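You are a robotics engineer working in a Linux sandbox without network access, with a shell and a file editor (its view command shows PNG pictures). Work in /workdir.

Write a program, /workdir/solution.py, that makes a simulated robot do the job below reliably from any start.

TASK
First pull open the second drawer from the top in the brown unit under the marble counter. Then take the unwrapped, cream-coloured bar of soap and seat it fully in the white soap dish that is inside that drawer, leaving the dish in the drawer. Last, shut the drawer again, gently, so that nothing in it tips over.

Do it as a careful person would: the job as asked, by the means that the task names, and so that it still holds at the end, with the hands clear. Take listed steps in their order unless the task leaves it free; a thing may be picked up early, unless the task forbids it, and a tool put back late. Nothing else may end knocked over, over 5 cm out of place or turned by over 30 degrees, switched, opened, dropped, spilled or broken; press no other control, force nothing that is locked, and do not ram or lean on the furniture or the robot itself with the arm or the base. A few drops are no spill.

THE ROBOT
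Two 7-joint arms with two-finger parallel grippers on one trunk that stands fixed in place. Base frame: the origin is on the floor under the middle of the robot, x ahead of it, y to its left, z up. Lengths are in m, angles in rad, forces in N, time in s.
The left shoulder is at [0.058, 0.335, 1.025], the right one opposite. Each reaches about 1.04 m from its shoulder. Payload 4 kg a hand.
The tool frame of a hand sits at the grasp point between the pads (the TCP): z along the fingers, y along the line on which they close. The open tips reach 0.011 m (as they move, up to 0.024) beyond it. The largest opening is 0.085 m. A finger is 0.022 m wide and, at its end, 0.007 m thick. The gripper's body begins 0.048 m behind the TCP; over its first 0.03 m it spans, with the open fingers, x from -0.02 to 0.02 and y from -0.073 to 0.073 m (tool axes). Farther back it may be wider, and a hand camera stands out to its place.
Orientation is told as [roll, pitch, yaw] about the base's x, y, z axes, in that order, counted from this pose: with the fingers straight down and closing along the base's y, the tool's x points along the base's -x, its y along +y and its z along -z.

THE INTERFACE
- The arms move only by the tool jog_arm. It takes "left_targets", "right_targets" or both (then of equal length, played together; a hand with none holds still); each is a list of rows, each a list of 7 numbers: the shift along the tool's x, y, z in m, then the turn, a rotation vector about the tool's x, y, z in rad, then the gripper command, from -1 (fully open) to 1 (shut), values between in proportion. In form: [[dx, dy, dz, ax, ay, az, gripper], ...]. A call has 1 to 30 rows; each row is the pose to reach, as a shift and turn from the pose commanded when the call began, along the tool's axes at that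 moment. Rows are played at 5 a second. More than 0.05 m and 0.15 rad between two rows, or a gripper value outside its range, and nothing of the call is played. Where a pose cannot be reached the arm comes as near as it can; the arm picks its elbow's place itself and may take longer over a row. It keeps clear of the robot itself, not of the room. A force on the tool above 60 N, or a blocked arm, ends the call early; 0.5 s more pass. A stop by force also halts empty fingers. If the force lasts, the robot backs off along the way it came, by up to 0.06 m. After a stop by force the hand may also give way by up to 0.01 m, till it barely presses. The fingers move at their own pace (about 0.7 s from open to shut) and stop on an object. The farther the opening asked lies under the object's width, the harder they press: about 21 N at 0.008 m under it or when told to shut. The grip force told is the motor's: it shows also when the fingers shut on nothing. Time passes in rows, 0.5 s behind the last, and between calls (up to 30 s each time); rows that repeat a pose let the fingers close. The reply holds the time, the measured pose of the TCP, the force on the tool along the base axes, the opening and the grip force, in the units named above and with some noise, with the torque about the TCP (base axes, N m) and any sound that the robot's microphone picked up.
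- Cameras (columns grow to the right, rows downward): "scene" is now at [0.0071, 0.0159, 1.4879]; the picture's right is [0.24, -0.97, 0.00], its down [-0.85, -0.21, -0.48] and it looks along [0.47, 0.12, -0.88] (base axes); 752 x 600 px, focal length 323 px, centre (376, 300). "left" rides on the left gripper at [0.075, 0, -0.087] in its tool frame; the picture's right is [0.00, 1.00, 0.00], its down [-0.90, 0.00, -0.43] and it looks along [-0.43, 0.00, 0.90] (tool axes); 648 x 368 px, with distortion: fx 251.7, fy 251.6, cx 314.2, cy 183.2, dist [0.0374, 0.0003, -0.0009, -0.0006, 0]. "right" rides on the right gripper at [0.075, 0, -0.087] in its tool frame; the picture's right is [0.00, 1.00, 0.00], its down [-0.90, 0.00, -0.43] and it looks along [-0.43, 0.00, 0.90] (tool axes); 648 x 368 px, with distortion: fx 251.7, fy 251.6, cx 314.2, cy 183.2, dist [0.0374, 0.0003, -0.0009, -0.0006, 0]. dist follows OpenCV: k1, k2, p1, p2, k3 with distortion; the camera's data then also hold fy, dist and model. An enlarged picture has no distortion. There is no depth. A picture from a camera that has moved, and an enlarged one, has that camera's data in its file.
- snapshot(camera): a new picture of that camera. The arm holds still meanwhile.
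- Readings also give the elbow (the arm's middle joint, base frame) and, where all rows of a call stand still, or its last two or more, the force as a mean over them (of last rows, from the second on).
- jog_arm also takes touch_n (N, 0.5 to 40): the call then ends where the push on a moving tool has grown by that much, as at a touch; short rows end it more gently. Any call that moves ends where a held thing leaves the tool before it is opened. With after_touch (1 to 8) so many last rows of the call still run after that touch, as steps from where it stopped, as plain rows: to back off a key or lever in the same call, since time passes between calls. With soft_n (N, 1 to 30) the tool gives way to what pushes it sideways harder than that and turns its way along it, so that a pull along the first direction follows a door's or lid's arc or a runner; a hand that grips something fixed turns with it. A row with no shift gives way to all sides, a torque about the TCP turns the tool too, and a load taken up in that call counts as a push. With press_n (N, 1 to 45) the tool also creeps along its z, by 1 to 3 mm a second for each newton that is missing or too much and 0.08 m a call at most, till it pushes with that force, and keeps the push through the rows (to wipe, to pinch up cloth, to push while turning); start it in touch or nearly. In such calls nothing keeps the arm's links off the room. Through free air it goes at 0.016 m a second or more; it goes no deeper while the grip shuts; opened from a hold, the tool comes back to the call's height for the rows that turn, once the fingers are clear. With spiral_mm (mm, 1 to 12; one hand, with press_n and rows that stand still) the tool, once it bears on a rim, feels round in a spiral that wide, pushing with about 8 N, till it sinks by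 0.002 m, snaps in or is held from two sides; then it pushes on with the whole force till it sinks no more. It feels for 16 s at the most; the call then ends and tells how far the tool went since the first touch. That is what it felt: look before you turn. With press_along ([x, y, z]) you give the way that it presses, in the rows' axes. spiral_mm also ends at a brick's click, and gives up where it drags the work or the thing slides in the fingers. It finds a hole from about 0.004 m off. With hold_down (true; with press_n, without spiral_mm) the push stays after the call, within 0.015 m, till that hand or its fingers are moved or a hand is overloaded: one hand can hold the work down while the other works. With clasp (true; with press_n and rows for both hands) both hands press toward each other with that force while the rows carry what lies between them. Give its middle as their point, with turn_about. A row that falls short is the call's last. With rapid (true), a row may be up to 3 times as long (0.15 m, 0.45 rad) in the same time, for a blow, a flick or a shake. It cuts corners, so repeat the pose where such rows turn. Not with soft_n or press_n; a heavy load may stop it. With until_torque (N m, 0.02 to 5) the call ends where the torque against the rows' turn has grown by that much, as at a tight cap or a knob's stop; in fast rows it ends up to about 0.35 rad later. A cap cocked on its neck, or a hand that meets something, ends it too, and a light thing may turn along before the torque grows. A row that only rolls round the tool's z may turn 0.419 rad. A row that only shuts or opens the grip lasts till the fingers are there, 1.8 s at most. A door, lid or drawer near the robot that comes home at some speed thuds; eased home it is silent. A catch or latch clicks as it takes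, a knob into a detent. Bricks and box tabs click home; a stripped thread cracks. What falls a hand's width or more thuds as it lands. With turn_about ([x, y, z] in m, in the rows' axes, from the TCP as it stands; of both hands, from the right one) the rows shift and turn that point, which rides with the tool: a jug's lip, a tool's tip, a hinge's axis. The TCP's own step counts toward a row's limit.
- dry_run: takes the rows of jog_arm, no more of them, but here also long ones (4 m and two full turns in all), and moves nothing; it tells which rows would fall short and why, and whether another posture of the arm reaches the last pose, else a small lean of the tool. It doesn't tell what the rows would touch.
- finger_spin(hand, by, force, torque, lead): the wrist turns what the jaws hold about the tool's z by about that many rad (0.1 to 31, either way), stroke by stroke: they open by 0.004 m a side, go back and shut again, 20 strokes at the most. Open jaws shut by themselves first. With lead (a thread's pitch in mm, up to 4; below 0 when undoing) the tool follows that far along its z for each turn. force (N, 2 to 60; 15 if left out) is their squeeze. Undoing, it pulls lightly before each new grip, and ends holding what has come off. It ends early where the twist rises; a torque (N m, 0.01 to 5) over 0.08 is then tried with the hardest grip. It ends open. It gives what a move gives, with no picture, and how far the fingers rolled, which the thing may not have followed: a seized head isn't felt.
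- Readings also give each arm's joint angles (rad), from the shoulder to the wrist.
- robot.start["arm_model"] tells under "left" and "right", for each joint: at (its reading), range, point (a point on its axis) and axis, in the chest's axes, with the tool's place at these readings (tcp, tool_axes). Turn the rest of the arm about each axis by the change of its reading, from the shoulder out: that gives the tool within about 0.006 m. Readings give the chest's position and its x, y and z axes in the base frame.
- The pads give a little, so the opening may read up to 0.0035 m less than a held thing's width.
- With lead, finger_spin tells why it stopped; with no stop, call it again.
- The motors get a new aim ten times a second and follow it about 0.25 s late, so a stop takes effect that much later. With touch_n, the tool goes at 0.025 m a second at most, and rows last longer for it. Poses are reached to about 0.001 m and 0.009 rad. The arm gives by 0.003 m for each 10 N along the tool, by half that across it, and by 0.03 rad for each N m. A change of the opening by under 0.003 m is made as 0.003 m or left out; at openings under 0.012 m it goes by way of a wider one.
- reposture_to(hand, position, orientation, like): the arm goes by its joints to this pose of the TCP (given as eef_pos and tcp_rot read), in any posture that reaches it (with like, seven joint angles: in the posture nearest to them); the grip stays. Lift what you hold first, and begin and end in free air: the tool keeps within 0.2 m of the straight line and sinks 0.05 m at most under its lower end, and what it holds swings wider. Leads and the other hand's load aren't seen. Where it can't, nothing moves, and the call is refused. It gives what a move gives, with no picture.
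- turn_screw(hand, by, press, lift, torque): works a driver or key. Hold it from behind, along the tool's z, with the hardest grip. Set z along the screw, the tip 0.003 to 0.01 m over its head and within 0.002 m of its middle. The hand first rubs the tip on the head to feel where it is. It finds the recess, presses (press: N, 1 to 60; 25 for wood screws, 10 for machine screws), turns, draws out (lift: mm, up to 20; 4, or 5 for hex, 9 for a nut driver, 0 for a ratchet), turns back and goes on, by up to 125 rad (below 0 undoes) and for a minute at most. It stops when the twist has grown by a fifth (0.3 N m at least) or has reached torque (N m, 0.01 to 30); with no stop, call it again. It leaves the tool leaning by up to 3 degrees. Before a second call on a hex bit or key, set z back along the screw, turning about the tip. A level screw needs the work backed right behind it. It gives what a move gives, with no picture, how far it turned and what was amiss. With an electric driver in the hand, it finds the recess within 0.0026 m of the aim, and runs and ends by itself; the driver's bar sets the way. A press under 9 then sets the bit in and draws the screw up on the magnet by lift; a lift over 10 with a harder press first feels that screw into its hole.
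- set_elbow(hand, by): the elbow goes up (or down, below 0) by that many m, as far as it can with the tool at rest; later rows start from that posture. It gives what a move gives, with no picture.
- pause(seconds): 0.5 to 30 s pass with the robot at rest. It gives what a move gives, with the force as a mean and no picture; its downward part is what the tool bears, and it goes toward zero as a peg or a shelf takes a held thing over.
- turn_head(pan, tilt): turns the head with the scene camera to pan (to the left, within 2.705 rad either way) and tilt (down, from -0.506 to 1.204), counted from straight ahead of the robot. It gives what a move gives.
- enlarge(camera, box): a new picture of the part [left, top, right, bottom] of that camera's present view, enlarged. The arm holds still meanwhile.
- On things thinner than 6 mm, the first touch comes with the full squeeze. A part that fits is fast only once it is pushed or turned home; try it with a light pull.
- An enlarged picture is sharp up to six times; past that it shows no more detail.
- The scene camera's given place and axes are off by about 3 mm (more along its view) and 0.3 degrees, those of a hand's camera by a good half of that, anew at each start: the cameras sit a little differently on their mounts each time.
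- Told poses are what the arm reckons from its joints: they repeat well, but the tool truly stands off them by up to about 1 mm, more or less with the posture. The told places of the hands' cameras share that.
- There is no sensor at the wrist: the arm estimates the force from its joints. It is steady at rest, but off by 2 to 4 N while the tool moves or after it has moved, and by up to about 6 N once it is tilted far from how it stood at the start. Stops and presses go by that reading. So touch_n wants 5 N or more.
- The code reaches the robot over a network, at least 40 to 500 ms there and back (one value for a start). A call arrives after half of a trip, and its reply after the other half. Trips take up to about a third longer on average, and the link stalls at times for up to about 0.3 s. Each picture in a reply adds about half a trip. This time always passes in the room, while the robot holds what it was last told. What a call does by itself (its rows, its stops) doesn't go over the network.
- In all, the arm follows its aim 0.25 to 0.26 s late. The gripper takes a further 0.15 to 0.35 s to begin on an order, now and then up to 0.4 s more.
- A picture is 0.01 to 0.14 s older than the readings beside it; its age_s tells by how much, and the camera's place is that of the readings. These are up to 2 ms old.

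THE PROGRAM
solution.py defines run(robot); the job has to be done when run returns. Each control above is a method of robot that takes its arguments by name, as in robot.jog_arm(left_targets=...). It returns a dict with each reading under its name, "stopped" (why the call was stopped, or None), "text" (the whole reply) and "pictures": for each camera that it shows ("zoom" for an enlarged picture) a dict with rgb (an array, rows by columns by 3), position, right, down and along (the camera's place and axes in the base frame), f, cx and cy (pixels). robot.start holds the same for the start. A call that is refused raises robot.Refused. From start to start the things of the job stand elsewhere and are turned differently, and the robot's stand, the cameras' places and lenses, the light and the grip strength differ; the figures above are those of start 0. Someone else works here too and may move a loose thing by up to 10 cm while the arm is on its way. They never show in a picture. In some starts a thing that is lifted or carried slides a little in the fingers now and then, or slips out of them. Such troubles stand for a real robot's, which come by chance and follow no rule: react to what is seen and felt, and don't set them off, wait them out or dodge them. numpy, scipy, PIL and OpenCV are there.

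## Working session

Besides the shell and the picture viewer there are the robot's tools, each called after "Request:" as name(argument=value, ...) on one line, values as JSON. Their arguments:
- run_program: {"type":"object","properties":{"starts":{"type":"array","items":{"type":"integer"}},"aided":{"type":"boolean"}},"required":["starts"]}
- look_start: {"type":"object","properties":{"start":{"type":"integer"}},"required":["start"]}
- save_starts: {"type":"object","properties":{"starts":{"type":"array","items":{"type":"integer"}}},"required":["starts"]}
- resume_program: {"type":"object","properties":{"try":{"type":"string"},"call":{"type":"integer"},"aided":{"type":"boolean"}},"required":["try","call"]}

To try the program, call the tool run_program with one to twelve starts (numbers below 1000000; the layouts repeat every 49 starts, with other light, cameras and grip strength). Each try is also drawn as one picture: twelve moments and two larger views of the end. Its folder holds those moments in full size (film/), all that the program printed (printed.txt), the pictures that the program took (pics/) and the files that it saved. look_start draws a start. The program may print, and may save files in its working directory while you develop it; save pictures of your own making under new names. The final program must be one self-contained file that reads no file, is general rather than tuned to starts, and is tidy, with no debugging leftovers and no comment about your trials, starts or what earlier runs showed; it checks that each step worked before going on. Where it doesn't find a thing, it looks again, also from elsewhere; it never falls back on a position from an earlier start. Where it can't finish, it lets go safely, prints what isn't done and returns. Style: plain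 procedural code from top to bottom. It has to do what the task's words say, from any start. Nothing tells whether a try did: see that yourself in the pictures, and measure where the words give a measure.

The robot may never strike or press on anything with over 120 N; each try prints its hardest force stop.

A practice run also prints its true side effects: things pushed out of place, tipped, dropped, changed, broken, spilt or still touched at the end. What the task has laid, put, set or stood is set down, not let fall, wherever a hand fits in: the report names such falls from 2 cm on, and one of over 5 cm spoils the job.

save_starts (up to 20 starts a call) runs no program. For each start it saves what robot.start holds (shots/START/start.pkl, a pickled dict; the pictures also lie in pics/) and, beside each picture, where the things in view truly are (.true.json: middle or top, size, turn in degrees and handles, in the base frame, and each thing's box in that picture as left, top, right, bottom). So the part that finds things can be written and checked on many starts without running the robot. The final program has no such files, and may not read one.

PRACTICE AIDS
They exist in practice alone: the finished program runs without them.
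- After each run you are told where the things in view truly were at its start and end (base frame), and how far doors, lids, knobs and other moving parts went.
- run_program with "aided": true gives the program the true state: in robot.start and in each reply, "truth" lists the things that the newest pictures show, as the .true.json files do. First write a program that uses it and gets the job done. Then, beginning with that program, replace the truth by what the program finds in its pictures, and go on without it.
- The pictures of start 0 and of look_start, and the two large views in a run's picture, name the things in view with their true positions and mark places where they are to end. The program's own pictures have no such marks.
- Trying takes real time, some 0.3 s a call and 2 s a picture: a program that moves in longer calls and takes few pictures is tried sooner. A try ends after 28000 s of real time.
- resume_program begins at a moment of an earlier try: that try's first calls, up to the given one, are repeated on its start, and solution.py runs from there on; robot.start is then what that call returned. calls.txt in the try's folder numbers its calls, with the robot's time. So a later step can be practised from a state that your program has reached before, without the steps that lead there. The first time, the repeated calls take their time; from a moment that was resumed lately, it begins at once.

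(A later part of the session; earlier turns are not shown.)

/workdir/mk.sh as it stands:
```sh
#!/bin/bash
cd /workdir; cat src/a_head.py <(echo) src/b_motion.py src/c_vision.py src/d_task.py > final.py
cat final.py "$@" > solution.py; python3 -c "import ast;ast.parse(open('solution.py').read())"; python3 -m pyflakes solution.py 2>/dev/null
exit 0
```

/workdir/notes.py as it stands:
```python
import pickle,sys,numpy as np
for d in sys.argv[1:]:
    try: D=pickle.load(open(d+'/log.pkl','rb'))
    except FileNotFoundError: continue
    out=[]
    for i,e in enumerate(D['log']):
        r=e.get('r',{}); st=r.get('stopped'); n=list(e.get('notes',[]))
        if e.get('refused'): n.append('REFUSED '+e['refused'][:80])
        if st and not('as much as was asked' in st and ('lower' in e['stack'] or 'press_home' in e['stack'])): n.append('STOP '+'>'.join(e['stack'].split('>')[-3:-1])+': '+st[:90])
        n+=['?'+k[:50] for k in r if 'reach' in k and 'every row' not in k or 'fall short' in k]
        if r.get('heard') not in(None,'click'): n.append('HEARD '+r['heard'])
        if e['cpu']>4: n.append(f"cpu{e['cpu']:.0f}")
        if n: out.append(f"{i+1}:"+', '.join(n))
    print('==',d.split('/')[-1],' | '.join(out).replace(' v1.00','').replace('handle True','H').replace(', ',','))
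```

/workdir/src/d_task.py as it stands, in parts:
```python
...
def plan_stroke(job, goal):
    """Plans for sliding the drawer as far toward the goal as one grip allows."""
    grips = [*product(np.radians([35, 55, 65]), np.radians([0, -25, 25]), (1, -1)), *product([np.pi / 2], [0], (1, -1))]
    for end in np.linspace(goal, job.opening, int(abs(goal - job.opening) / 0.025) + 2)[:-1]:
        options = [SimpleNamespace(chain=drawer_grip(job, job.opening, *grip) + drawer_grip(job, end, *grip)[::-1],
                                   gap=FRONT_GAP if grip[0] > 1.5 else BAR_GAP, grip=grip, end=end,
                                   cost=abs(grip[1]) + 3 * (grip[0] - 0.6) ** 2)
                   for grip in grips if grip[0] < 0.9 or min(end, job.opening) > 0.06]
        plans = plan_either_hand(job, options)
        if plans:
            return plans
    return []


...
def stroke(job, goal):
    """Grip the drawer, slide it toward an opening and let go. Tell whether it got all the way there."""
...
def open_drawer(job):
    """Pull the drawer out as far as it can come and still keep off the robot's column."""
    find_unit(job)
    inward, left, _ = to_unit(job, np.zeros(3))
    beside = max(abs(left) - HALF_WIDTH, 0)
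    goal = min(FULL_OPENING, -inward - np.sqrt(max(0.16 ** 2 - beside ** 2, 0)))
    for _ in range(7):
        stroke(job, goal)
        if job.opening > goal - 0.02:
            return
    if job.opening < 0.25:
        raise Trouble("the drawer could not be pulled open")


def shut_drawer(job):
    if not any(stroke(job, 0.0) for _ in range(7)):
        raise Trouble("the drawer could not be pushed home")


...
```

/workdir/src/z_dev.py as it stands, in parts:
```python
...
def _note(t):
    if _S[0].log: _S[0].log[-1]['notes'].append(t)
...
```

```bash
cd /workdir && cat src/c_vision.py; cat src/z_dev.py
```

```text
# ---------------------------------------------------------------- pictures

def make_view(picture):
    """A picture as logarithmic lightness, blueness and redness, so that contrasts don't depend on the light."""
    red, green, blue = np.log(picture["rgb"].astype(np.float32) + 4).transpose(2, 0, 1)
    return SimpleNamespace(
        colour=np.dstack([(red + green + blue) / 3, blue - (red + green) / 2, red - green]),
        hidden=np.zeros(red.shape, np.uint8), eye=np.array(picture["position"]),
        axes=np.column_stack([picture["right"], picture["down"], picture["along"]]),
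        focal=np.array([picture["f"], picture.get("fy", picture["f"])]),
        centre=np.array([picture["cx"], picture["cy"]]), dist=picture.get("dist", np.zeros(5)))


def project(view, points):
    x, y, depth = np.moveaxis((points - view.eye) @ view.axes, -1, 0)
    x, y = (np.clip(c / np.maximum(depth, 1e-3), -3, 3) for c in (x, y))
    k1, k2, p1, p2, k3 = view.dist
    r2 = x * x + y * y
    radial = 1 + r2 * (k1 + r2 * (k2 + r2 * k3))
    return np.stack([x * radial + 2 * p1 * x * y + p2 * (r2 + 2 * x * x),
                     y * radial + 2 * p2 * x * y + p1 * (r2 + 2 * y * y)], -1) * view.focal + view.centre


def smoothed(view, near, blur):
    """The view blurred by so many metres as seen at a place; what is hidden has no value."""
    sigma = blur * view.focal[0] / np.linalg.norm(near - view.eye)
    image = cv2.GaussianBlur(view.colour, (0, 0), max(sigma, 0.5))
    image[view.hidden > 0] = np.nan
    return image


def sample(view, image, points):
    return cv2.remap(image, project(view, points).astype(np.float32), None, cv2.INTER_LINEAR,
                     borderValue=(np.nan,) * 3)


def hide(view, points):
    cv2.fillConvexPoly(view.hidden, cv2.convexHull(np.int32(np.round(project(view, points)))), 1)


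def hand_view(job, hand):
    """A new picture from a hand's camera, with the fingers masked out."""
    view = make_view(job.robot.snapshot(camera=hand)["pictures"][hand])
    pos, rot = tool_pose(job, hand)
    y = finger_gap(job, hand) / 2
    tip = 0.026 - 6.5 * y * y
    for side in (1, -1):
        pad = [(x, side * (y + dy), z) for x in (-0.012, 0.012) for dy, z in ((0, tip), (0.009, tip), (0, tip - 0.04))]
        links = [(x, side * dy, z) for x in (-0.015, 0.018) for dy, z in (
            (y - 0.002, tip - 0.038), (y + 0.022, tip - 0.036), (0.06 + y / 3, -0.062), (y / 2, -0.055))]
        for part in (pad, links):
            hide(view, pos + np.array(part) @ rot.T)
    hide(view, pos + np.array([(x, y, -0.046) for x in (-0.02, 0.018) for y in (-0.03, 0.03)]) @ rot.T)
    return view


def turn_head(job, pan, tilt):
    job.reading = job.robot.turn_head(pan=float(pan), tilt=float(np.clip(tilt, 0, 1.2)))
    job.scene = make_view(job.robot.snapshot(camera="scene")["pictures"]["scene"])


def scene_view(job, points):
    """A new picture from the head, enlarged round these places, with the arms masked out."""
    size = job.scene.hidden.shape[::-1]
    pixels = project(job.scene, points)
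    if pixels.min() < 0 or (pixels > size).any():
        ahead = points.mean(0) - job.scene.eye
        turn_head(job, np.arctan2(ahead[1], ahead[0]), np.arctan2(-ahead[2], np.hypot(*ahead[:2])))
        pixels = project(job.scene, points)
    box = np.clip([pixels.min(0) - 15, pixels.max(0) + 15], 0, size).astype(int).ravel()
    view = make_view(job.robot.enlarge(camera="scene", box=box.tolist())["pictures"]["zoom"])
    ring = turn(np.outer(np.linspace(0, 2 * np.pi, 16), view.axes[:, 2])) @ view.axes[:, 0]
    for hand in HANDS:
        (centres,), radii = arm_balls(job, hand, joints(job, hand)[None])
        for centre, before, radius in zip(centres, [job.arms[hand].points[1], *centres], radii):
            hide(view, np.vstack([centre + radius * ring, before + radius * ring]))
    return view


def views_of(job, area, height):
    """Views of a level area, one after the other: from the head, with the arms out of the way, from a hand."""
    spots = from_unit(job, list(product(np.linspace(*area[:2], 3), np.linspace(*area[2:], 5), [height])))
    yield scene_view(job, spots)
    for part in (spots[[5, 6, 7, 2, 11]], spots[[7, 8, 9, 3, 13]]):
        clear_view(job, part)
        yield scene_view(job, spots)
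    for spot in spots[[6, 8]]:
        above = np.r_[spot[:2], max(height, COUNTER_Z - 0.1) + 0.2]
        options = [SimpleNamespace(chain=[(above, yawed(yaw) @ FINGERS_DOWN, job.opening)], gap=OPEN_GAP, cost=0)
                   for yaw in np.linspace(0, 2 * np.pi, 6, endpoint=False)]
        chosen = begin(job, plan_either_hand(job, options))
        if chosen:
            yield hand_view(job, chosen.hand)


# ---------------------------------------------------------------- shapes and fitting them to pictures
#
# A shape gives, for an eye's place in the thing's own frame, pairs of points just inside and just outside
# its outlines. Its judge turns the colour steps over those pairs into marks of at most 1.

def round_outline(corners, count):
    """Evenly spaced points on a closed line."""
    closed = np.vstack([corners, corners[:1]])
    run = np.r_[0, np.cumsum(np.linalg.norm(np.diff(closed, axis=0), axis=1))]
    at = np.linspace(0, run[-1], count, endpoint=False)
    return np.column_stack([np.interp(at, run, column) for column in closed.T])


def soap_surface():
    def power(values, exponent):
        return np.sign(values) * np.abs(values) ** exponent

    around, above = np.meshgrid(np.linspace(0, 2 * np.pi, 64, endpoint=False), np.linspace(-1.5, 1.5, 17))
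    girth = power(np.cos(above), SOAP_ROUNDING[1])
    surface = np.dstack([girth * power(np.cos(around), SOAP_ROUNDING[0]),
                         girth * power(np.sin(around), SOAP_ROUNDING[0]), power(np.sin(above), SOAP_ROUNDING[1])])
    return surface.reshape(-1, 3) * SOAP_SIZE / 2


def soap_shape(eye, width):
    surface, sight = soap_surface(), -eye / np.linalg.norm(eye)
    across = np.linalg.svd(sight[None])[2][1:]
    flat = (surface - eye) @ across.T / ((surface - eye) @ sight)[:, None]
    outline = round_outline(surface[cv2.convexHull(np.float32(flat), returnPoints=False)[:, 0]], 64)
    outward = np.cross(np.roll(outline, 1, 0) - np.roll(outline, -1, 0), outline - eye)
    outward *= (np.sign((outward * outline).sum(1)) / np.linalg.norm(outward, axis=1))[:, None]
    return outline - width * outward, outline + width * outward


def judge_soap(step):
    """Soap differs from what lies behind it in lightness or in hue, but only mildly."""
    light, blue = step[..., 0], step[..., 1]
    return np.tanh(np.hypot(np.maximum(light, -0.5 * light) / 0.15, blue / 0.07)) / (1 + (light / 1.2) ** 2 + blue ** 2)


def dish_shape(eye, width):
    angles = np.linspace(0, 2 * np.pi, 64, endpoint=False) + np.pi / 64
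    round_about = np.column_stack([np.cos(angles), np.sin(angles)])
    corners = np.sign(round_about) * (DISH_SIZE / 2 - DISH_CORNER) + (DISH_CORNER - RIM_WIDTH / 2) * round_about
    rim = round_outline(np.column_stack([corners, np.zeros(64)]), 60)
    outward = np.cross(np.roll(rim, -1, 0) - np.roll(rim, 1, 0), UP)
    outward *= (max(width, 0.0015) + RIM_WIDTH / 2) / np.linalg.norm(outward, axis=1, keepdims=True)
    return np.vstack([rim, rim[::2]]), np.vstack([rim + outward, (rim - outward)[::2]])


def judge_dish(step):
    """The dish's rim is a little lighter than what lies on either side of it, and no redder."""
    light, red = step[..., 0], step[..., 2]
    return np.tanh(np.maximum(light, 0) / 0.1) / (1 + light ** 2 + (red / 0.1) ** 2)


def edge_pairs(eye, width, inward, height, length, light_side):
    """Pairs across an edge that runs along the unit; it is lighter above (1) or below (-1) as the eye sees it."""
    middle = np.array([inward, 0, height - BAR_Z])
    across = np.cross(middle - eye, [0, 1, 0])
    across *= light_side * width / np.linalg.norm(across)
    line = middle + np.outer(np.linspace(-0.5, 0.5, int(length / 0.012)) * length, [0, 1, 0])
    return np.array([line + across, line - across])


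def bar_pairs(eye, width, height):
    """Pairs across the two sides and the two ends of a handle."""
    pairs = []
    for side in (1, -1):
        rim = edge_pairs(eye, BAR_RADIUS, 0, height, 0.9 * BAR_LENGTH, side)
        pairs.append(rim[0] + np.multiply.outer([-1, 1], rim[0] - rim[1]) * width / (2 * BAR_RADIUS))
        end = np.linspace(rim[0, 0], rim[1, 0], 6)[1:-1] * [1, 0, 1]
        pairs.append([end + [0, side * (BAR_LENGTH / 2 + out), 0] for out in (-2 * width, 2 * width)])
    return np.concatenate(pairs, 1)


def handles_shape(eye, width):
    return np.concatenate([bar_pairs(eye, width, height) for height in BAR_HEIGHTS], 1)


def counter_shape(eye, width):
    return edge_pairs(eye, width, *COUNTER_EDGE, 1.7 * HALF_WIDTH, 1)


def open_front_shape(eye, width):
    return np.concatenate([bar_pairs(eye, width, BAR_Z), edge_pairs(eye, width, *FRONT_TOP_EDGE, HALF_WIDTH, 1),
                           edge_pairs(eye, width, *FRONT_LOW_EDGE, HALF_WIDTH, -1)], 1)


def judge_furniture(step):
    """Handles and surroundings are mostly lighter than the brown wood."""
    return np.tanh(np.maximum(step[..., 0], -0.5 * step[..., 0]) / 0.5)


def judge_open_front(step):
    """The floor and the drawer's inside may be as dark as the brown wood, but they are less red."""
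    return np.tanh(np.maximum(step[..., 0], -0.5 * step[..., 0]) / 0.5 + np.maximum(-step[..., 2], 0) / 0.08)


def fit(job, view, shape, judge, pos, rot, play):
    """Move a shape, by about play (three shifts and three turns in its own axes), to where it fits a view best."""
    pixel = np.linalg.norm(pos - view.eye) / view.focal[0]
    for k, width in enumerate(np.maximum([0.0025, 0.0015, 0.001, 0.0007], 1.4 * pixel)):
        image = smoothed(view, pos, 0.5 * width)
        trials = job.rng.uniform(-1, 1, (1200 if k == 0 else 400, 6)) * play * 0.35 ** k
        trials[0] = 0
        places, turns = pos + trials[:, :3] @ rot.T, rot @ turn(trials[:, 3:])
        inner, outer = (sample(view, image, places[:, None] + points @ turns.transpose(0, 2, 1))
                        for points in shape((view.eye - pos) @ rot, width))
        marks = judge(inner - outer)
        seen = np.isfinite(marks).mean(1)
        scores = np.nan_to_num(marks).mean(1) / np.maximum(seen, 0.2)
        best = np.argmax(scores * (0.8 + 0.2 * seen))
        pos, rot = places[best], turns[best]
    return SimpleNamespace(pos=pos, rot=rot, yaw=np.arctan2(rot[1, 0], rot[0, 0]), score=scores[best], seen=seen[best])


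def peaks(scores, apart, count):
    """Indices of the highest values of a stack of maps, each some cells away from the others."""
    best, found = scores.max(0), []
    for _ in range(count):
        row, column = np.unravel_index(np.argmax(best), best.shape)
        found.append((scores[:, row, column].argmax(), row, column))
        best[max(row - apart, 0):row + apart, max(column - apart, 0):column + apart] = -np.inf
    return found


def search(job, view, shape, judge, area, height, count):
    """Fit a level shape wherever it may lie in an area (inward from, to, left from, to) of the unit's frame."""
    cell, border = 0.002, 42
    inward, left = (np.arange(low - border * cell, high + border * cell, cell) for low, high in (area[:2], area[2:]))
    grid = from_unit(job, np.stack(np.meshgrid(inward, left, [height], indexing="ij"), -1)[:, :, 0])
    middle = grid.mean((0, 1))
    image = sample(view, smoothed(view, middle, cell / 2), grid)
    sight = (view.eye - middle) @ yawed(job.heading)
    rows, columns = len(inward) - 2 * border, len(left) - 2 * border
    yaws = np.linspace(0, np.pi, 45, endpoint=False)
    scores = np.zeros((len(yaws), rows, columns), np.float32)
    for score, yaw in zip(scores, yaws):
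        pairs = np.array(shape(sight @ yawed(yaw), cell))[:, ::2] @ yawed(yaw).T
        cells = np.round((pairs[..., :2] - pairs[..., 2:] * sight[:2] / sight[2]) / cell).astype(int)
        for (a, b), (c, d) in zip(*np.clip(cells + border, 0, 2 * border)):
            score += np.nan_to_num(judge(image[a:a + rows, b:b + columns] - image[c:c + rows, d:d + columns]))
    return [fit(job, view, shape, judge, grid[row + border, column + border], yawed(job.heading + yaws[k]),
                [0.006, 0.006, 0, 0, 0, 0.12]) for k, row, column in peaks(scores, 8, count)]


# ---------------------------------------------------------------- finding things

def likely_handles(view):
    """Likely (place of the second handle, heading) of four light bars, one above the other, in a view."""
    image, cell = smoothed(view, view.eye + view.axes[:, 2], 0.002), 0.004
    headings, maps, grids = np.radians(np.arange(-100, 101, 2.5)), [], []
    inward, left = np.meshgrid(np.arange(0.25, 1.1, cell), np.arange(-0.9, 0.9, 2.5 * cell), indexing="ij")
    for heading in headings:
        grids.append(np.dstack([inward, left, 0 * left]) @ yawed(heading).T)
        bars = []
        for height in BAR_HEIGHTS:
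            level = sample(view, image, grids[-1] + height * UP)[..., 0]
            ridge = level - np.maximum(np.roll(level, 4, 0), np.roll(level, -4, 0))
            ridge = np.nan_to_num(np.tanh(ridge / 0.25))
            bars.append(1.5 * cv2.blur(ridge, (20, 1)) - 0.5 * cv2.blur(np.maximum(ridge, 0), (30, 1)))
        maps.append(np.mean(bars, 0) + 0.5 * np.min(bars, 0))
    return [(grids[k][row, column] + BAR_Z * UP, headings[k]) for k, row, column in peaks(np.array(maps), 8, 4)]


def spot_unit(job):
    """Place the unit's frame by its handles and the counter's edge in the head's picture. Tell whether they show."""
    fits = [fit(job, job.scene, handles_shape, judge_furniture, pos, yawed(heading), [0.008, 0.02, 0, 0, 0, 0.05])
            for pos, heading in likely_handles(job.scene)]
    handles = max(fits, key=lambda found: found.score * found.seen)
    edge = fit(job, job.scene, counter_shape, lambda step: np.tanh(step[..., 0]), handles.pos, handles.rot,
               [0.012, 0, 0, 0, 0, 0.04])
    job.origin, job.heading = handles.pos * [1, 1, 0], edge.yaw
    return handles.score * handles.seen > 0.65 and edge.score > 0.35


def find_unit(job):
    if spot_unit(job):
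        return
    for hand in HANDS:
        pos, rot = tool_pose(job, hand)
        glide(job, hand, pos + 0.15 * UP, rot, touch_n=12)
    for pan in (0.0, -0.5, 0.5, -1.0, 1.0):
        turn_head(job, pan, 1.0)
        if spot_unit(job):
            return
    raise Trouble("the drawer unit was not found")


def see_handle(job, hand):
    """Correct the unit's place, or else the drawer's opening, with a hand's camera. Tell whether the handle shows."""
    view, rot = hand_view(job, hand), yawed(job.heading)
    pos = from_unit(job, [-job.opening, 0, BAR_Z])
    if job.opening == 0:
        found = fit(job, view, handles_shape, judge_furniture, pos, rot, [0.02, 0.02, 0, 0, 0, 0])
        if found.score > 0.3:
            job.origin = found.pos * [1, 1, 0]
        return found.score > 0.3
    near, far = (fit(job, view, open_front_shape, judge_open_front, pos, rot, [play, 0, 0, 0, 0, 0])
                 for play in (0.005, 0.08))
    if far.score > near.score + 0.15:
        job.opening = max(-to_unit(job, far.pos)[0], 0.0)
    return far.score > 0.3


def drawer_area(job):
    return 0.08 - job.opening, max(-0.03, 0.15 - job.opening), -0.26, 0.26


def area_round(job, pos, reach):
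    inward, left, _ = to_unit(job, pos)
    return inward - reach, inward + reach, left - reach, left + reach


def fit_dish(job, view, near, play):
    """Fit the dish near a place. It is least sure lengthwise, as the held soap hides one of its ends."""
    rim = np.r_[near.pos[:2], RIM_Z]
    return fit(job, view, dish_shape, judge_dish, rim, yawed(near.yaw), [0.018, play, 0, 0, 0, 5 * play])


def spot_dish(job, view, before=None):
    """The dish in a view, or None. Where it was seen before, a fainter outline will do."""
    fits = [(found, 0) for found in search(job, view, dish_shape, judge_dish, drawer_area(job), RIM_Z, 8)]
    if before:
        fits.append((fit_dish(job, view, before, 0.012), 0.1))
    marks = [found.score * found.seen ** 0.5 + credit for found, credit in fits]
    return fits[np.argmax(marks)][0] if max(marks) > 0.48 else None


def find_dish(job):
    for view in views_of(job, drawer_area(job), RIM_Z):
        dish = spot_dish(job, view)
        if dish:
            return dish
    raise Trouble("the soap dish was not found")


def soap_likeness(view, found):
    """How well a fitted outline holds a plain, smooth thing with the soap's tint against its ground, from 0 to 1."""
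    image, eye = smoothed(view, found.pos, 0.0015), (view.eye - found.pos) @ found.rot
    edge, around = soap_shape(eye, 0.006)[0], soap_shape(eye, 0.012)[1]
    rings = found.pos + np.array([around, edge, 0.7 * edge, 0.3 * edge]) @ found.rot.T
    colours = sample(view, image, rings)
    steps = (colours[1] - colours[0])[np.isfinite(colours[1] - colours[0])[:, 0]]
    if len(steps) < 16 or np.isnan(colours[2:]).all():
        return 0.0
    tints = [TINT_ON_COUNTER] if found.pos[2] > COUNTER_Z else [TINT_IN_DISH, TINT_ON_DRAWER_FLOOR]
    tinted = max(np.exp(-(((steps - tint) / spread) ** 2).sum(1) / 2).mean() for tint, spread in tints)
    uneven = np.nanstd(colours[1:], (0, 1))[1:].sum() / 0.12
    fine_detail = sample(view, smoothed(view, found.pos, 0.001) - smoothed(view, found.pos, 0.002), rings[2:])
    smooth = 1 / (1 + (np.nanmean(np.abs(fine_detail[..., 0])) / 0.015) ** 4)
    return found.score ** 2 * found.seen * tinted * np.exp(-uneven ** 2 / 2) * (1 + smooth) / 2


def spot_soap(job, view, area, height, least):
    """The most soap-like thing in an area of a view, or None if its likeness is under the least that will do."""
    fits = search(job, view, soap_shape, judge_soap, area, height, 12)
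    found = max(fits, key=lambda found: soap_likeness(view, found))
    return found if soap_likeness(view, found) > least else None


def find_soap(job):
    """Look for the soap on the counter; after a setback, there and in the open drawer by turns."""
    places = [((0.0, 0.42, -0.26, 0.55), COUNTER_Z)] + [(drawer_area(job), SEAT_Z)] * (job.setbacks > 0)
    places = [(area, floor + SOAP_SIZE[2] / 2, views_of(job, area, floor)) for area, floor in places]
    for area, height, views in places * 5:
        view = next(views, None)
        soap = view and spot_soap(job, view, area, height, least=0.14)
        if soap:
            return soap
    raise Trouble("the soap was not found")


def see_load(job, hand, view, tilt):
    """Follow where the held soap's centre is, in the tool's axes. The soap is then masked out of the view."""
    pos, rot = tool_pose(job, hand)
    level = rot @ soap_grip(np.zeros(3), 0, tilt)[1].T
    near, far = (fit(job, view, soap_shape, judge_soap, pos + rot @ job.load, level, [play, 0.003, 0, 0, 0, 0])
                 for play in (0.002, 0.014))
    found = far if far.score > near.score + 0.1 else near
    job.load = (found.pos - pos) @ rot * [1, 0, 1]
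    hide(view, found.pos + 1.08 * soap_surface() @ found.rot.T)


def seat_in(dish):
    """Where the soap's centre is, and how it is turned, when it lies in the dish."""
    return SimpleNamespace(pos=np.r_[dish.pos[:2], SEAT_Z + SOAP_SIZE[2] / 2], yaw=dish.yaw)


def see_seated(job, hand, seat):
    """Correct the seat's place with the hand's camera. Tell whether the soap lies square on it."""
    view = hand_view(job, hand)
    dish = spot_dish(job, view, seat)
    if dish is None:
        return False
    seat.pos, seat.yaw = seat_in(dish).pos, dish.yaw
    soap = spot_soap(job, view, area_round(job, seat.pos, 0.03), seat.pos[2], least=0.11)
    if soap is None:
        return False
    along, across, _ = np.abs((soap.pos - seat.pos) @ dish.rot) - 0.005 * (job.setbacks > 3)
    return along < 0.01 and across < 0.007 and abs(half_turn_wrap(soap.yaw - seat.yaw)) < 0.2





import pickle as _pk, time as _tm, sys as _sys, traceback as _tb
class _Spy:
    def __init__(s,robot): s._r=robot; s.start=robot.start; s.Refused=robot.Refused; s.log=[]; s.last=robot.start; s.t=_tm.process_time(); s.truth=robot.start.get('truth') or []
    def __getattr__(s,name):
        def call(**kw):
            st=[f.name for f in _tb.extract_stack()[:-1] if f.name not in('_w','<genexpr>')]; st=st[st.index('run')+2:] if 'run' in st else st
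            f=_sys._getframe(1); job=None
            while f and job is None: job=f.f_locals.get('job'); f=f.f_back
            tag=[n for n in st if n in('see_handle','find_dish','find_soap','take_hold','put_in_dish','see_seated')]
            e=dict(name=name,kw=kw,stack='>'.join(st),cpu=_tm.process_time()-s.t,tag=tag[-1] if tag else '',origin=getattr(job,'origin',None),heading=getattr(job,'heading',None),opening=getattr(job,'opening',None),notes=[])
            s.log.append(e)
            try: r=getattr(s._r,name)(**kw)
            except s.Refused as ex: e['refused']=str(ex); raise
            finally: s.t=_tm.process_time()
            e['r']={k:v for k,v in r.items() if k!='text'}
            if 'clock' in r: s.last=r
            if r.get('pictures'): s.truth=r.get('truth') or []
            e['state']={k:v for k,v in s.last.items() if k not in('text','pictures','truth','arm_model')}
            return r
        return call
_S=[]
def _note(t):
    if _S[0].log: _S[0].log[-1]['notes'].append(t)
def _true(n):
    t=[t for t in _S[0].truth if t['name']==n]
    return (np.array(t[-1].get('centre',t[-1].get('top'))),np.radians(t[-1].get('yaw',0)),t[-1].get('tilt',0)) if t else None
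def _mm(v): return np.round(np.asarray(v,float)*1000).astype(int).tolist()
def _err(f,n):
    t=_true(n)
    if f is None: return 'none'+('' if t is None else ' (in view)')
    return f's{f.score:.2f} v{f.seen:.2f}'+('' if t is None else f' e{_mm(((f.pos-t[0])@f.rot)[:2])} {np.degrees(half_turn_wrap(f.yaw-t[1])):.0f}d')
def _wrap(name,say):
    g=globals()[name]
    def _w(*a,**k):
        r=g(*a,**k); t=say(r,*a)
        if t: _note(t)
        return r
    globals()[name]=_w
def _handle(r,job,hand):
    t=[t for t in _S[0].truth if t['name'].startswith('second') and 'handles' in t]
    return f'handle {r} o{job.opening:.3f}'+(f" e{_mm(((from_unit(job,[-job.opening,0,0])-t[0]['handles'][0])@yawed(job.heading))[:2])} {np.degrees(job.heading-np.arctan2(-t[0]['axis'][1],-t[0]['axis'][0])):.1f}d" if t else '')
def _load(r,job,hand,view,tilt):
    t=_true('bar of soap'); p,R=tool_pose(job,hand)
    return f'load {_mm(job.load)}'+('' if t is None else f' true {_mm((t[0]-p)@R)} tilt{t[2]}')
_wrap('spot_dish',lambda r,*a:'dish '+_err(r,'soap dish'))
_wrap('spot_soap',lambda r,job,view,*a:'soap '+_err(r,'bar of soap')+(f' L{soap_likeness(view,r):.2f}' if r else ''))
_wrap('see_handle',_handle); _wrap('see_load',_load)
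_wrap('see_seated',lambda r,*a:f'seated {r}')
_wrap('lower',lambda r,*a:f'lower {r*1000:.1f}')
_wrap('begin',lambda r,job,plans:f'NO BEGIN of {len(plans)}' if r is None else f"{r.hand[0]} "+(f'grip{np.degrees(r.grip[:2]).round().astype(int).tolist()}>{r.end:.2f}' if hasattr(r,'grip') else f"tilt{np.degrees(r.tilt):.0f}{' relay' if r.target.pos[2]>0.7 else ''}" if hasattr(r,'tilt') else 'look'))
_wrap('fit_dish',lambda r,job,view,near,play:'hover '+_err(r,'soap dish') if play<0.01 else None)
_run=run
def run(robot):
    spy=_Spy(robot); _S[:]=[spy]
    try: _run(spy)
    finally: _pk.dump(dict(start=robot.start,log=spy.log),open('log.pkl','wb'))
```

```bash
cd /workdir && python3 - <<'E'
p='src/d_task.py'
s=open(p).read()
old='''    """Plans for sliding the drawer as far toward the goal as one grip allows."""
    grips = [*product(np.radians([35, 55, 65]), np.radians([0, -25, 25]), (1, -1)), *product([np.pi / 2], [0], (1, -1))]
    for end in np.linspace(goal, job.opening, int(abs(goal - job.opening) / 0.025) + 2)[:-1]:
'''
new='''    """Plans for sliding the drawer as far toward the goal as one grip allows.

    After repeated setbacks a shorter slide will do, as it leaves more grips and points of view to choose from.
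    """
    grips = [*product(np.radians([35, 55, 65]), np.radians([0, -25, 25]), (1, -1)), *product([np.pi / 2], [0], (1, -1))]
    ends = np.linspace(goal, job.opening, int(abs(goal - job.opening) / 0.025) + 2)[:-1]
    for end in ends[min(3 * (job.setbacks // 2), len(ends) // 2):]:
'''
assert old in s
s=s.replace(old,new)
s=s.replace("for _ in range(7):\n        stroke","for _ in range(9):\n        stroke").replace("stroke(job, 0.0) for _ in range(7)","stroke(job, 0.0) for _ in range(9)")
open(p,'w').write(s)
E
cat mkfault.py | head -40
cat > /tmp/x.py <<'E'


_sh=see_handle
_cnt={}
def see_handle(job,hand):
    r=_sh(job,hand)
    key=('open' if job.load is None else 'shut', job.opening>0.01)
    _cnt[key]=_cnt.get(key,0)+1
    if _cnt[key]<=2 and key[1]:
        _note('FAULT')
        return False
    return r
E
./mk.sh src/z_dev.py /tmp/x.py; awk 'length>120' final.py | wc -l
```

```text
import sys,pickle
sc={}
for a in sys.argv[1:]:
    s,f=a.split('='); sc[tuple(pickle.load(open(f'shots/{s}/start.pkl','rb'))['left_eef_pos'])]=f.split(',')
open('/tmp/x.py','w').write('_SC='+repr(sc)+'''
_done=set()
def _once(job,name):
    f=[f for f in _SC.get(tuple(job.robot.start['left_eef_pos']),[]) if f.split(':')[0]==name and f not in _done]
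    if f: _done.add(f[0]); _note('FAULT '+f[0]); return [float(v) for v in f[0].split(':')[1:]] or True
_run2=run
def run(robot): _done.clear(); _run2(robot)
_sl=see_load
def see_load(job,hand,view,tilt):
    _sl(job,hand,view,tilt); p,R=tool_pose(job,hand)
    if to_unit(job,p)[0]<0.02 and job.gap[hand]==SHUT_GAP and _sys._getframe(1).f_code.co_name=='put_in_dish':
        f=_once(job,'drop' if p[2]>0.75 else 'lowdrop')
        if f:
            glide(job,hand,p+yawed(job.heading)@[f[0],f[1],0],R); set_fingers(job,hand,0.066); set_fingers(job,hand,SHUT_GAP)
_fd=find_dish
def find_dish(job):
    d=_fd(job); f=_once(job,'dish')
    if f: d.pos=d.pos+yawed(job.heading)@[f[0],f[1],0]; d.yaw+=f[2]
    return d
_pd=put_in_dish
def put_in_dish(job,chosen):
    if _once(job,'back'):
        convey(job,chosen.hand,chosen.chain[4:5]); return False
    return _pd(job,chosen)
_su=spot_unit
def spot_unit(job):
    r=_su(job)
    if _once(job,'unit'): return False
    f=_once(job,'origin')
    if f: job.origin=job.origin+yawed(job.heading)@[f[0],f[1],0]
    return r
''')
0
```

Request:
run_program(starts=[38,87,12], aided=true)

```text
start 38: the program ran to its end; ended at 292 s after 171 calls; force stops 0; side effects: none; picture: runs/031_start38/film.png
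truly, at the start (base frame, m): second vanity drawer middle [0.948, -0.183, 0.538], slid to 0.0 (shut 0.0, open 0.575); bar of soap middle [0.858, 0.075, 0.763], turned -112.0 degrees
truly, at the end (base frame, m): second vanity drawer middle [0.948, -0.183, 0.538], slid to 0.0 (shut 0.0, open 0.575); bar of soap middle [0.793, -0.335, 0.555], turned 75.0 degrees; soap dish middle [0.792, -0.337, 0.542], turned 75.0 degrees; lid middle [0.813, -0.013, 0.578], turned -90.0 degrees; top vanity drawer middle [0.948, -0.183, 0.653], slid to 0.0 (shut 0.0, open 0.575); medicine box middle [0.903, -0.363, 0.561], turned -85.0 degrees; lid middle [0.983, -0.123, 0.578], turned -90.0 degrees; clay mask jar middle [0.983, -0.123, 0.555], turned -90.0 degrees; third vanity drawer middle [0.948, -0.183, 0.423], slid to 0.0 (shut 0.0, open 0.575); medicine box middle [0.948, -0.363, 0.561], turned -93.0 degrees; blue cloth middle [1.059, -0.334, 0.749], its own corners [[0.912, -0.479, 0.749], [1.193, -0.482, 0.749], [1.201, -0.199, 0.749], [0.919, -0.195, 0.749]], 100% lying open
truly, parts that move: second vanity drawer slides from 0 (shut) to 575 (open) mm: 0 at the start, 0 to 344 on the way, 0 at the end; top vanity drawer slides from 0 (shut) to 575 (open) mm: 0 at the start, 0 to 0 on the way, 0 at the end; third vanity drawer slides from 0 (shut) to 575 (open) mm: 0 at the start, 0 to 0 on the way, 0 at the end; bottom vanity drawer slides from 0 (shut) to 575 (open) mm: 0 at the start, 0 to 0 on the way, 0 at the end; spray bottle trigger turns from 0 (shut) to 20 (open) degrees: -0 at the start, -0 to -0 on the way, -0 at the end; soap pump bottle pump slides from 0 (shut) to 13 (open) mm: -0 at the start, -0 to -0 on the way, -0 at the end

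start 87: the program ran to its end; ended at 265 s after 146 calls; force stops 0; side effects: none; picture: runs/031_start87/film.png
truly, at the start (base frame, m): second vanity drawer middle [0.948, -0.183, 0.538], slid to 0.0 (shut 0.0, open 0.575); bar of soap middle [0.858, 0.075, 0.763], turned -112.0 degrees
truly, at the end (base frame, m): second vanity drawer middle [0.948, -0.183, 0.538], slid to 0.0 (shut 0.0, open 0.575); bar of soap middle [0.791, -0.337, 0.555], turned 74.0 degrees; soap dish middle [0.791, -0.337, 0.542], turned 75.0 degrees; lid middle [0.813, -0.013, 0.578], turned -90.0 degrees; body butter jar middle [0.813, -0.013, 0.555], turned -90.0 degrees; blue cloth middle [1.059, -0.334, 0.749], its own corners [[0.912, -0.479, 0.749], [1.193, -0.481, 0.749], [1.201, -0.198, 0.749], [0.92, -0.195, 0.749]], 100% lying open; top vanity drawer middle [0.948, -0.183, 0.653], slid to 0.0 (shut 0.0, open 0.575); medicine box middle [0.903, -0.363, 0.561], turned -85.0 degrees; medicine box middle [0.948, -0.363, 0.561], turned -93.0 degrees; lid middle [0.983, -0.123, 0.578], turned -90.0 degrees; third vanity drawer middle [0.948, -0.183, 0.423], slid to 0.0 (shut 0.0, open 0.575); clay mask jar middle [0.983, -0.123, 0.555], turned -90.0 degrees
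truly, parts that move: second vanity drawer slides from 0 (shut) to 575 (open) mm: 0 at the start, 0 to 349.8 on the way, 0 at the end; top vanity drawer slides from 0 (shut) to 575 (open) mm: 0 at the start, 0 to 0 on the way, 0 at the end; third vanity drawer slides from 0 (shut) to 575 (open) mm: 0 at the start, 0 to 0 on the way, 0 at the end; bottom vanity drawer slides from 0 (shut) to 575 (open) mm: 0 at the start, 0 to 0 on the way, 0 at the end; towel ring turns from 0 (shut) to 100 (open) degrees: 0 at the start, 0 to 0 on the way, 0 at the end; soap pump bottle pump slides from 0 (shut) to 13 (open) mm: -0 at the start, -0 to -0 on the way, -0 at the end; spray bottle trigger turns from 0 (shut) to 20 (open) degrees: -0 at the start, -0 to -0 on the way, -0 at the end

start 12: the program ran to its end; ended at 134 s after 76 calls; force stops 0; side effects: none; picture: runs/031_start12/film.png
truly, at the start (base frame, m): second vanity drawer middle [0.941, 0.187, 0.538], slid to 0.0 (shut 0.0, open 0.575); bar of soap middle [0.717, 0.34, 0.763], turned 95.0 degrees
truly, at the end (base frame, m): second vanity drawer middle [0.941, 0.187, 0.538], slid to 0.0 (shut 0.0, open 0.575); bar of soap middle [0.834, 0.112, 0.555], turned 38.0 degrees; soap dish middle [0.834, 0.11, 0.542], turned 38.0 degrees; lid middle [0.725, 0.212, 0.578], turned -45.0 degrees; body butter jar middle [0.725, 0.212, 0.555], turned -45.0 degrees; top vanity drawer middle [0.941, 0.187, 0.653], slid to 0.0 (shut 0.0, open 0.575); medicine box middle [1.037, 0.029, 0.561], turned -40.0 degrees; lid middle [0.923, 0.255, 0.578], turned -45.0 degrees; medicine box middle [1.068, 0.061, 0.561], turned -48.0 degrees; third vanity drawer middle [0.941, 0.187, 0.423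], slid to 0.0 (shut 0.0, open 0.575); clay mask jar middle [0.923, 0.255, 0.555], turned -45.0 degrees
truly, parts that move: second vanity drawer slides from 0 (shut) to 575 (open) mm: 0 at the start, 0 to 345.3 on the way, 0 at the end; top vanity drawer slides from 0 (shut) to 575 (open) mm: 0 at the start, 0 to 0 on the way, 0 at the end; third vanity drawer slides from 0 (shut) to 575 (open) mm: 0 at the start, 0 to 0 on the way, 0 at the end; bottom vanity drawer slides from 0 (shut) to 575 (open) mm: 0 at the start, 0 to 0 on the way, 0 at the end
```

```bash
cd /workdir && python3 notes.py runs/031_* | cut -c1-1500
```

```text
== 031_start12 4:r grip[35,-25]>0.35 | 5:H o0.000 e[-4,1] -0.1d | 17:dish s0.74 e[1,-3] 0d | 18:soap none (in view) | 20:soap s0.90 e[2,5] -0d L0.67 | 22:l tilt0 | 23:soap s0.88 e[-2,2] -1d L0.56 | 25:soap s0.85 e[-2,2] 0d L0.41 | 28:load [0,0,8] true [-1,0,8] tilt0 | 32:load [0,0,8] true [-1,0,9] tilt0,dish s0.76 v0.68 e[0,-2] 1d | 35:load [1,0,8] true [-1,0,9] tilt1,hover s0.78 v0.46 e[0,-4] 2d | 38:lower 5.1 | 42:dish s0.71 e[3,-2] 0d,soap s0.82 e[3,-1] -0d L0.29,seated True | 45:r grip[35,-25]>0.00 | 46:H o0.345 e[-4,1] -0.1d,FAULT | 48:r grip[35,-25]>0.00 | 49:H o0.345 e[-4,1] -0.1d,FAULT | 51:r grip[35,0]>0.07 | 52:H o0.345 e[-4,1] -0.1d | 65:r grip[35,0]>0.00 | 66:H o0.078 e[-4,0] -0.1d
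== 031_start38 4:l grip[35,25]>0.10 | 5:H o0.000 e[2,3] -0.1d | 16:l grip[65,0]>0.28 | 17:H o0.084 e[8,3] -0.1d,FAULT | 19:l grip[65,0]>0.28 | 20:H o0.084 e[8,3] -0.1d,FAULT | 22:l grip[65,0]>0.28 | 23:H o0.084 e[8,3] -0.1d | 35:l grip[90,0]>0.35 | 36:H o0.267 e[7,4] -0.1d | 45:dish none (in view) | 47:dish s0.64 e[2,3] -1d | 48:soap none (in view) | 50:soap s0.87 e[5,2] -0d L0.54 | 55:r tilt62 relay | 56:soap s0.85 e[0,1] 1d L0.48 | 58:soap s0.81 e[1,1] 1d L0.50 | 61:load [-1,0,11] true [-1,0,12] tilt1 | 66:lower -0.9 | 70:dish none (in view) | 73:dish s0.60 e[2,2] -2d | 74:soap s0.89 e[2,5] -2d L0.56 | 79:r tilt-10 | 80:soap s0.84 e[3,-2] 1d L0.45 | 82:soap none (in view) | 84:dish none (in view) | 86:dish s0.63 e[2,3] -1d | 87:soap s0.85 e[1,4] -1d L0.36 | 89:r tilt-10 | 90:soap s0.83 e[3,-2] 1d L0.41 | 92:soap s0.73 e[5,-1] -0d L0.25 | 95:load [3,0,8] true [4,0,9] tilt1 | 97:STOP convey>glide: stopped in row 4 (right hand): the held thing left the tool; the commanded pose is now the | 101:dish s0.61 e[3,3] -1d | 102:soap s0.89 v0.62 e[2,4] -2d L0.30 | 104:r tilt-10 | 105:soap s0.84 e[3,-2] 2d L0.44 | 107:soap s0.77 e[4,0] -1d L0.30 | 110:load [1,0,8] true [4,-1,9] tilt0 | 114:load [1,0,9] true [2,0,9] tilt1,dish s0.70 v0.93 e[-1,3] -1d | 117:load [1,0,9] true [2,0,8] tilt0,hover s0.79 v0.51 e[0,0] -1d | 120:lower -0.1 | 125:dish s0.75 e[-1,0] -1d,soap s0.81 e[-1,-1] 1d L0.23,seated True | 130:l grip[90,0]>0.15 | 131:H o0.340 e[5,4] -0.1d,FAULT | 133:l grip[90,0]>0.15 | 13
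== 031_start87 4:l grip[35,0]>0.10 | 5:H o0.000 e[-3,-2] 0.4d | 16:l grip[65,0]>0.28 | 17:H o0.093 e[-3,-3] 0.4d,FAULT | 19:l grip[65,0]>0.28 | 20:H o0.093 e[-3,-3] 0.4d,FAULT | 22:l grip[65,0]>0.28 | 23:H o0.093 e[-3,-3] 0.4d | 35:l grip[90,0]>0.35 | 36:H o0.277 e[-2,-4] 0.4d | 45:dish none (in view) | 47:dish s0.61 e[2,-7] -0d | 48:soap none (in view) | 50:soap none (in view) | 52:soap s0.83 e[5,-3] -3d L0.47 | 54:r tilt50 relay | 55:soap none (in view) | 57:dish s0.67 v0.80 e[2,-7] 0d | 58:soap s0.80 e[5,-3] -0d L0.46 | 61:r tilt-35 relay | 62:soap s0.84 e[-2,-1] 1d L0.41 | 64:soap s0.67 e[-3,-2] 0d L0.21 | 67:load [2,0,9] true [-3,1,12] tilt1 | 72:lower -1.0 | 76:dish s0.61 e[2,-7] 1d | 77:soap s0.89 v0.64 e[6,2] -4d L0.36 | 80:r tilt-10 | 81:soap s0.76 e[-2,-2] -2d L0.31 | 83:soap s0.69 e[-3,-1] -1d L0.22 | 86:load [2,0,8] true [-3,0,10] tilt1 | 90:load [0,0,9] true [-3,-1,11] tilt2,dish s0.65 e[-1,1] -1d | 93:load [-2,0,9] true [-2,0,10] tilt1,hover s0.76 v0.53 e[0,2] -1d | 96:lower 0.4 | 101:dish s0.72 e[0,1] -1d,soap s0.80 e[-1,0] -0d L0.28,seated True | 105:l grip[90,0]>0.15 | 106:H o0.350 e[-2,-4] 0.4d,FAULT | 108:l grip[90,0]>0.15 | 109:H o0.350 e[-2,-4] 0.4d,FAULT | 111:l grip[90,0]>0.15 | 112:H o0.350 e[-2,-4] 0.4d | 124:l grip[55,0]>0.07 | 125:H o0.159 e[-2,-3] 0.4d | 135:l grip[35,0]>0.00 | 136:H o0.075 e[-2,-3] 0.4d
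```

```bash
cd /workdir && ./mk.sh && cmp final.py solution.py && awk 'length>120' solution.py | wc -l && grep -nE "truth|pickle|open\(|_note|FAULT|aided" solution.py; python3 - <<'E'
import ast,re
s=open('/workdir/solution.py').read()
t=ast.parse(s)
names=[n.name for n in t.body if isinstance(n,(ast.FunctionDef,ast.ClassDef))]
for n in t.body:
    if isinstance(n,ast.Assign):
        names+=[x.id for tg in n.targets for x in ast.walk(tg) if isinstance(x,ast.Name)]
print('unused:',[n for n in names if len(re.findall(r'\b'+n+r'\b',s))<2], 'lines',s.count('\n'))
E
cp solution.py final_032.py
```

```text
0
unused: [] lines 1153
```

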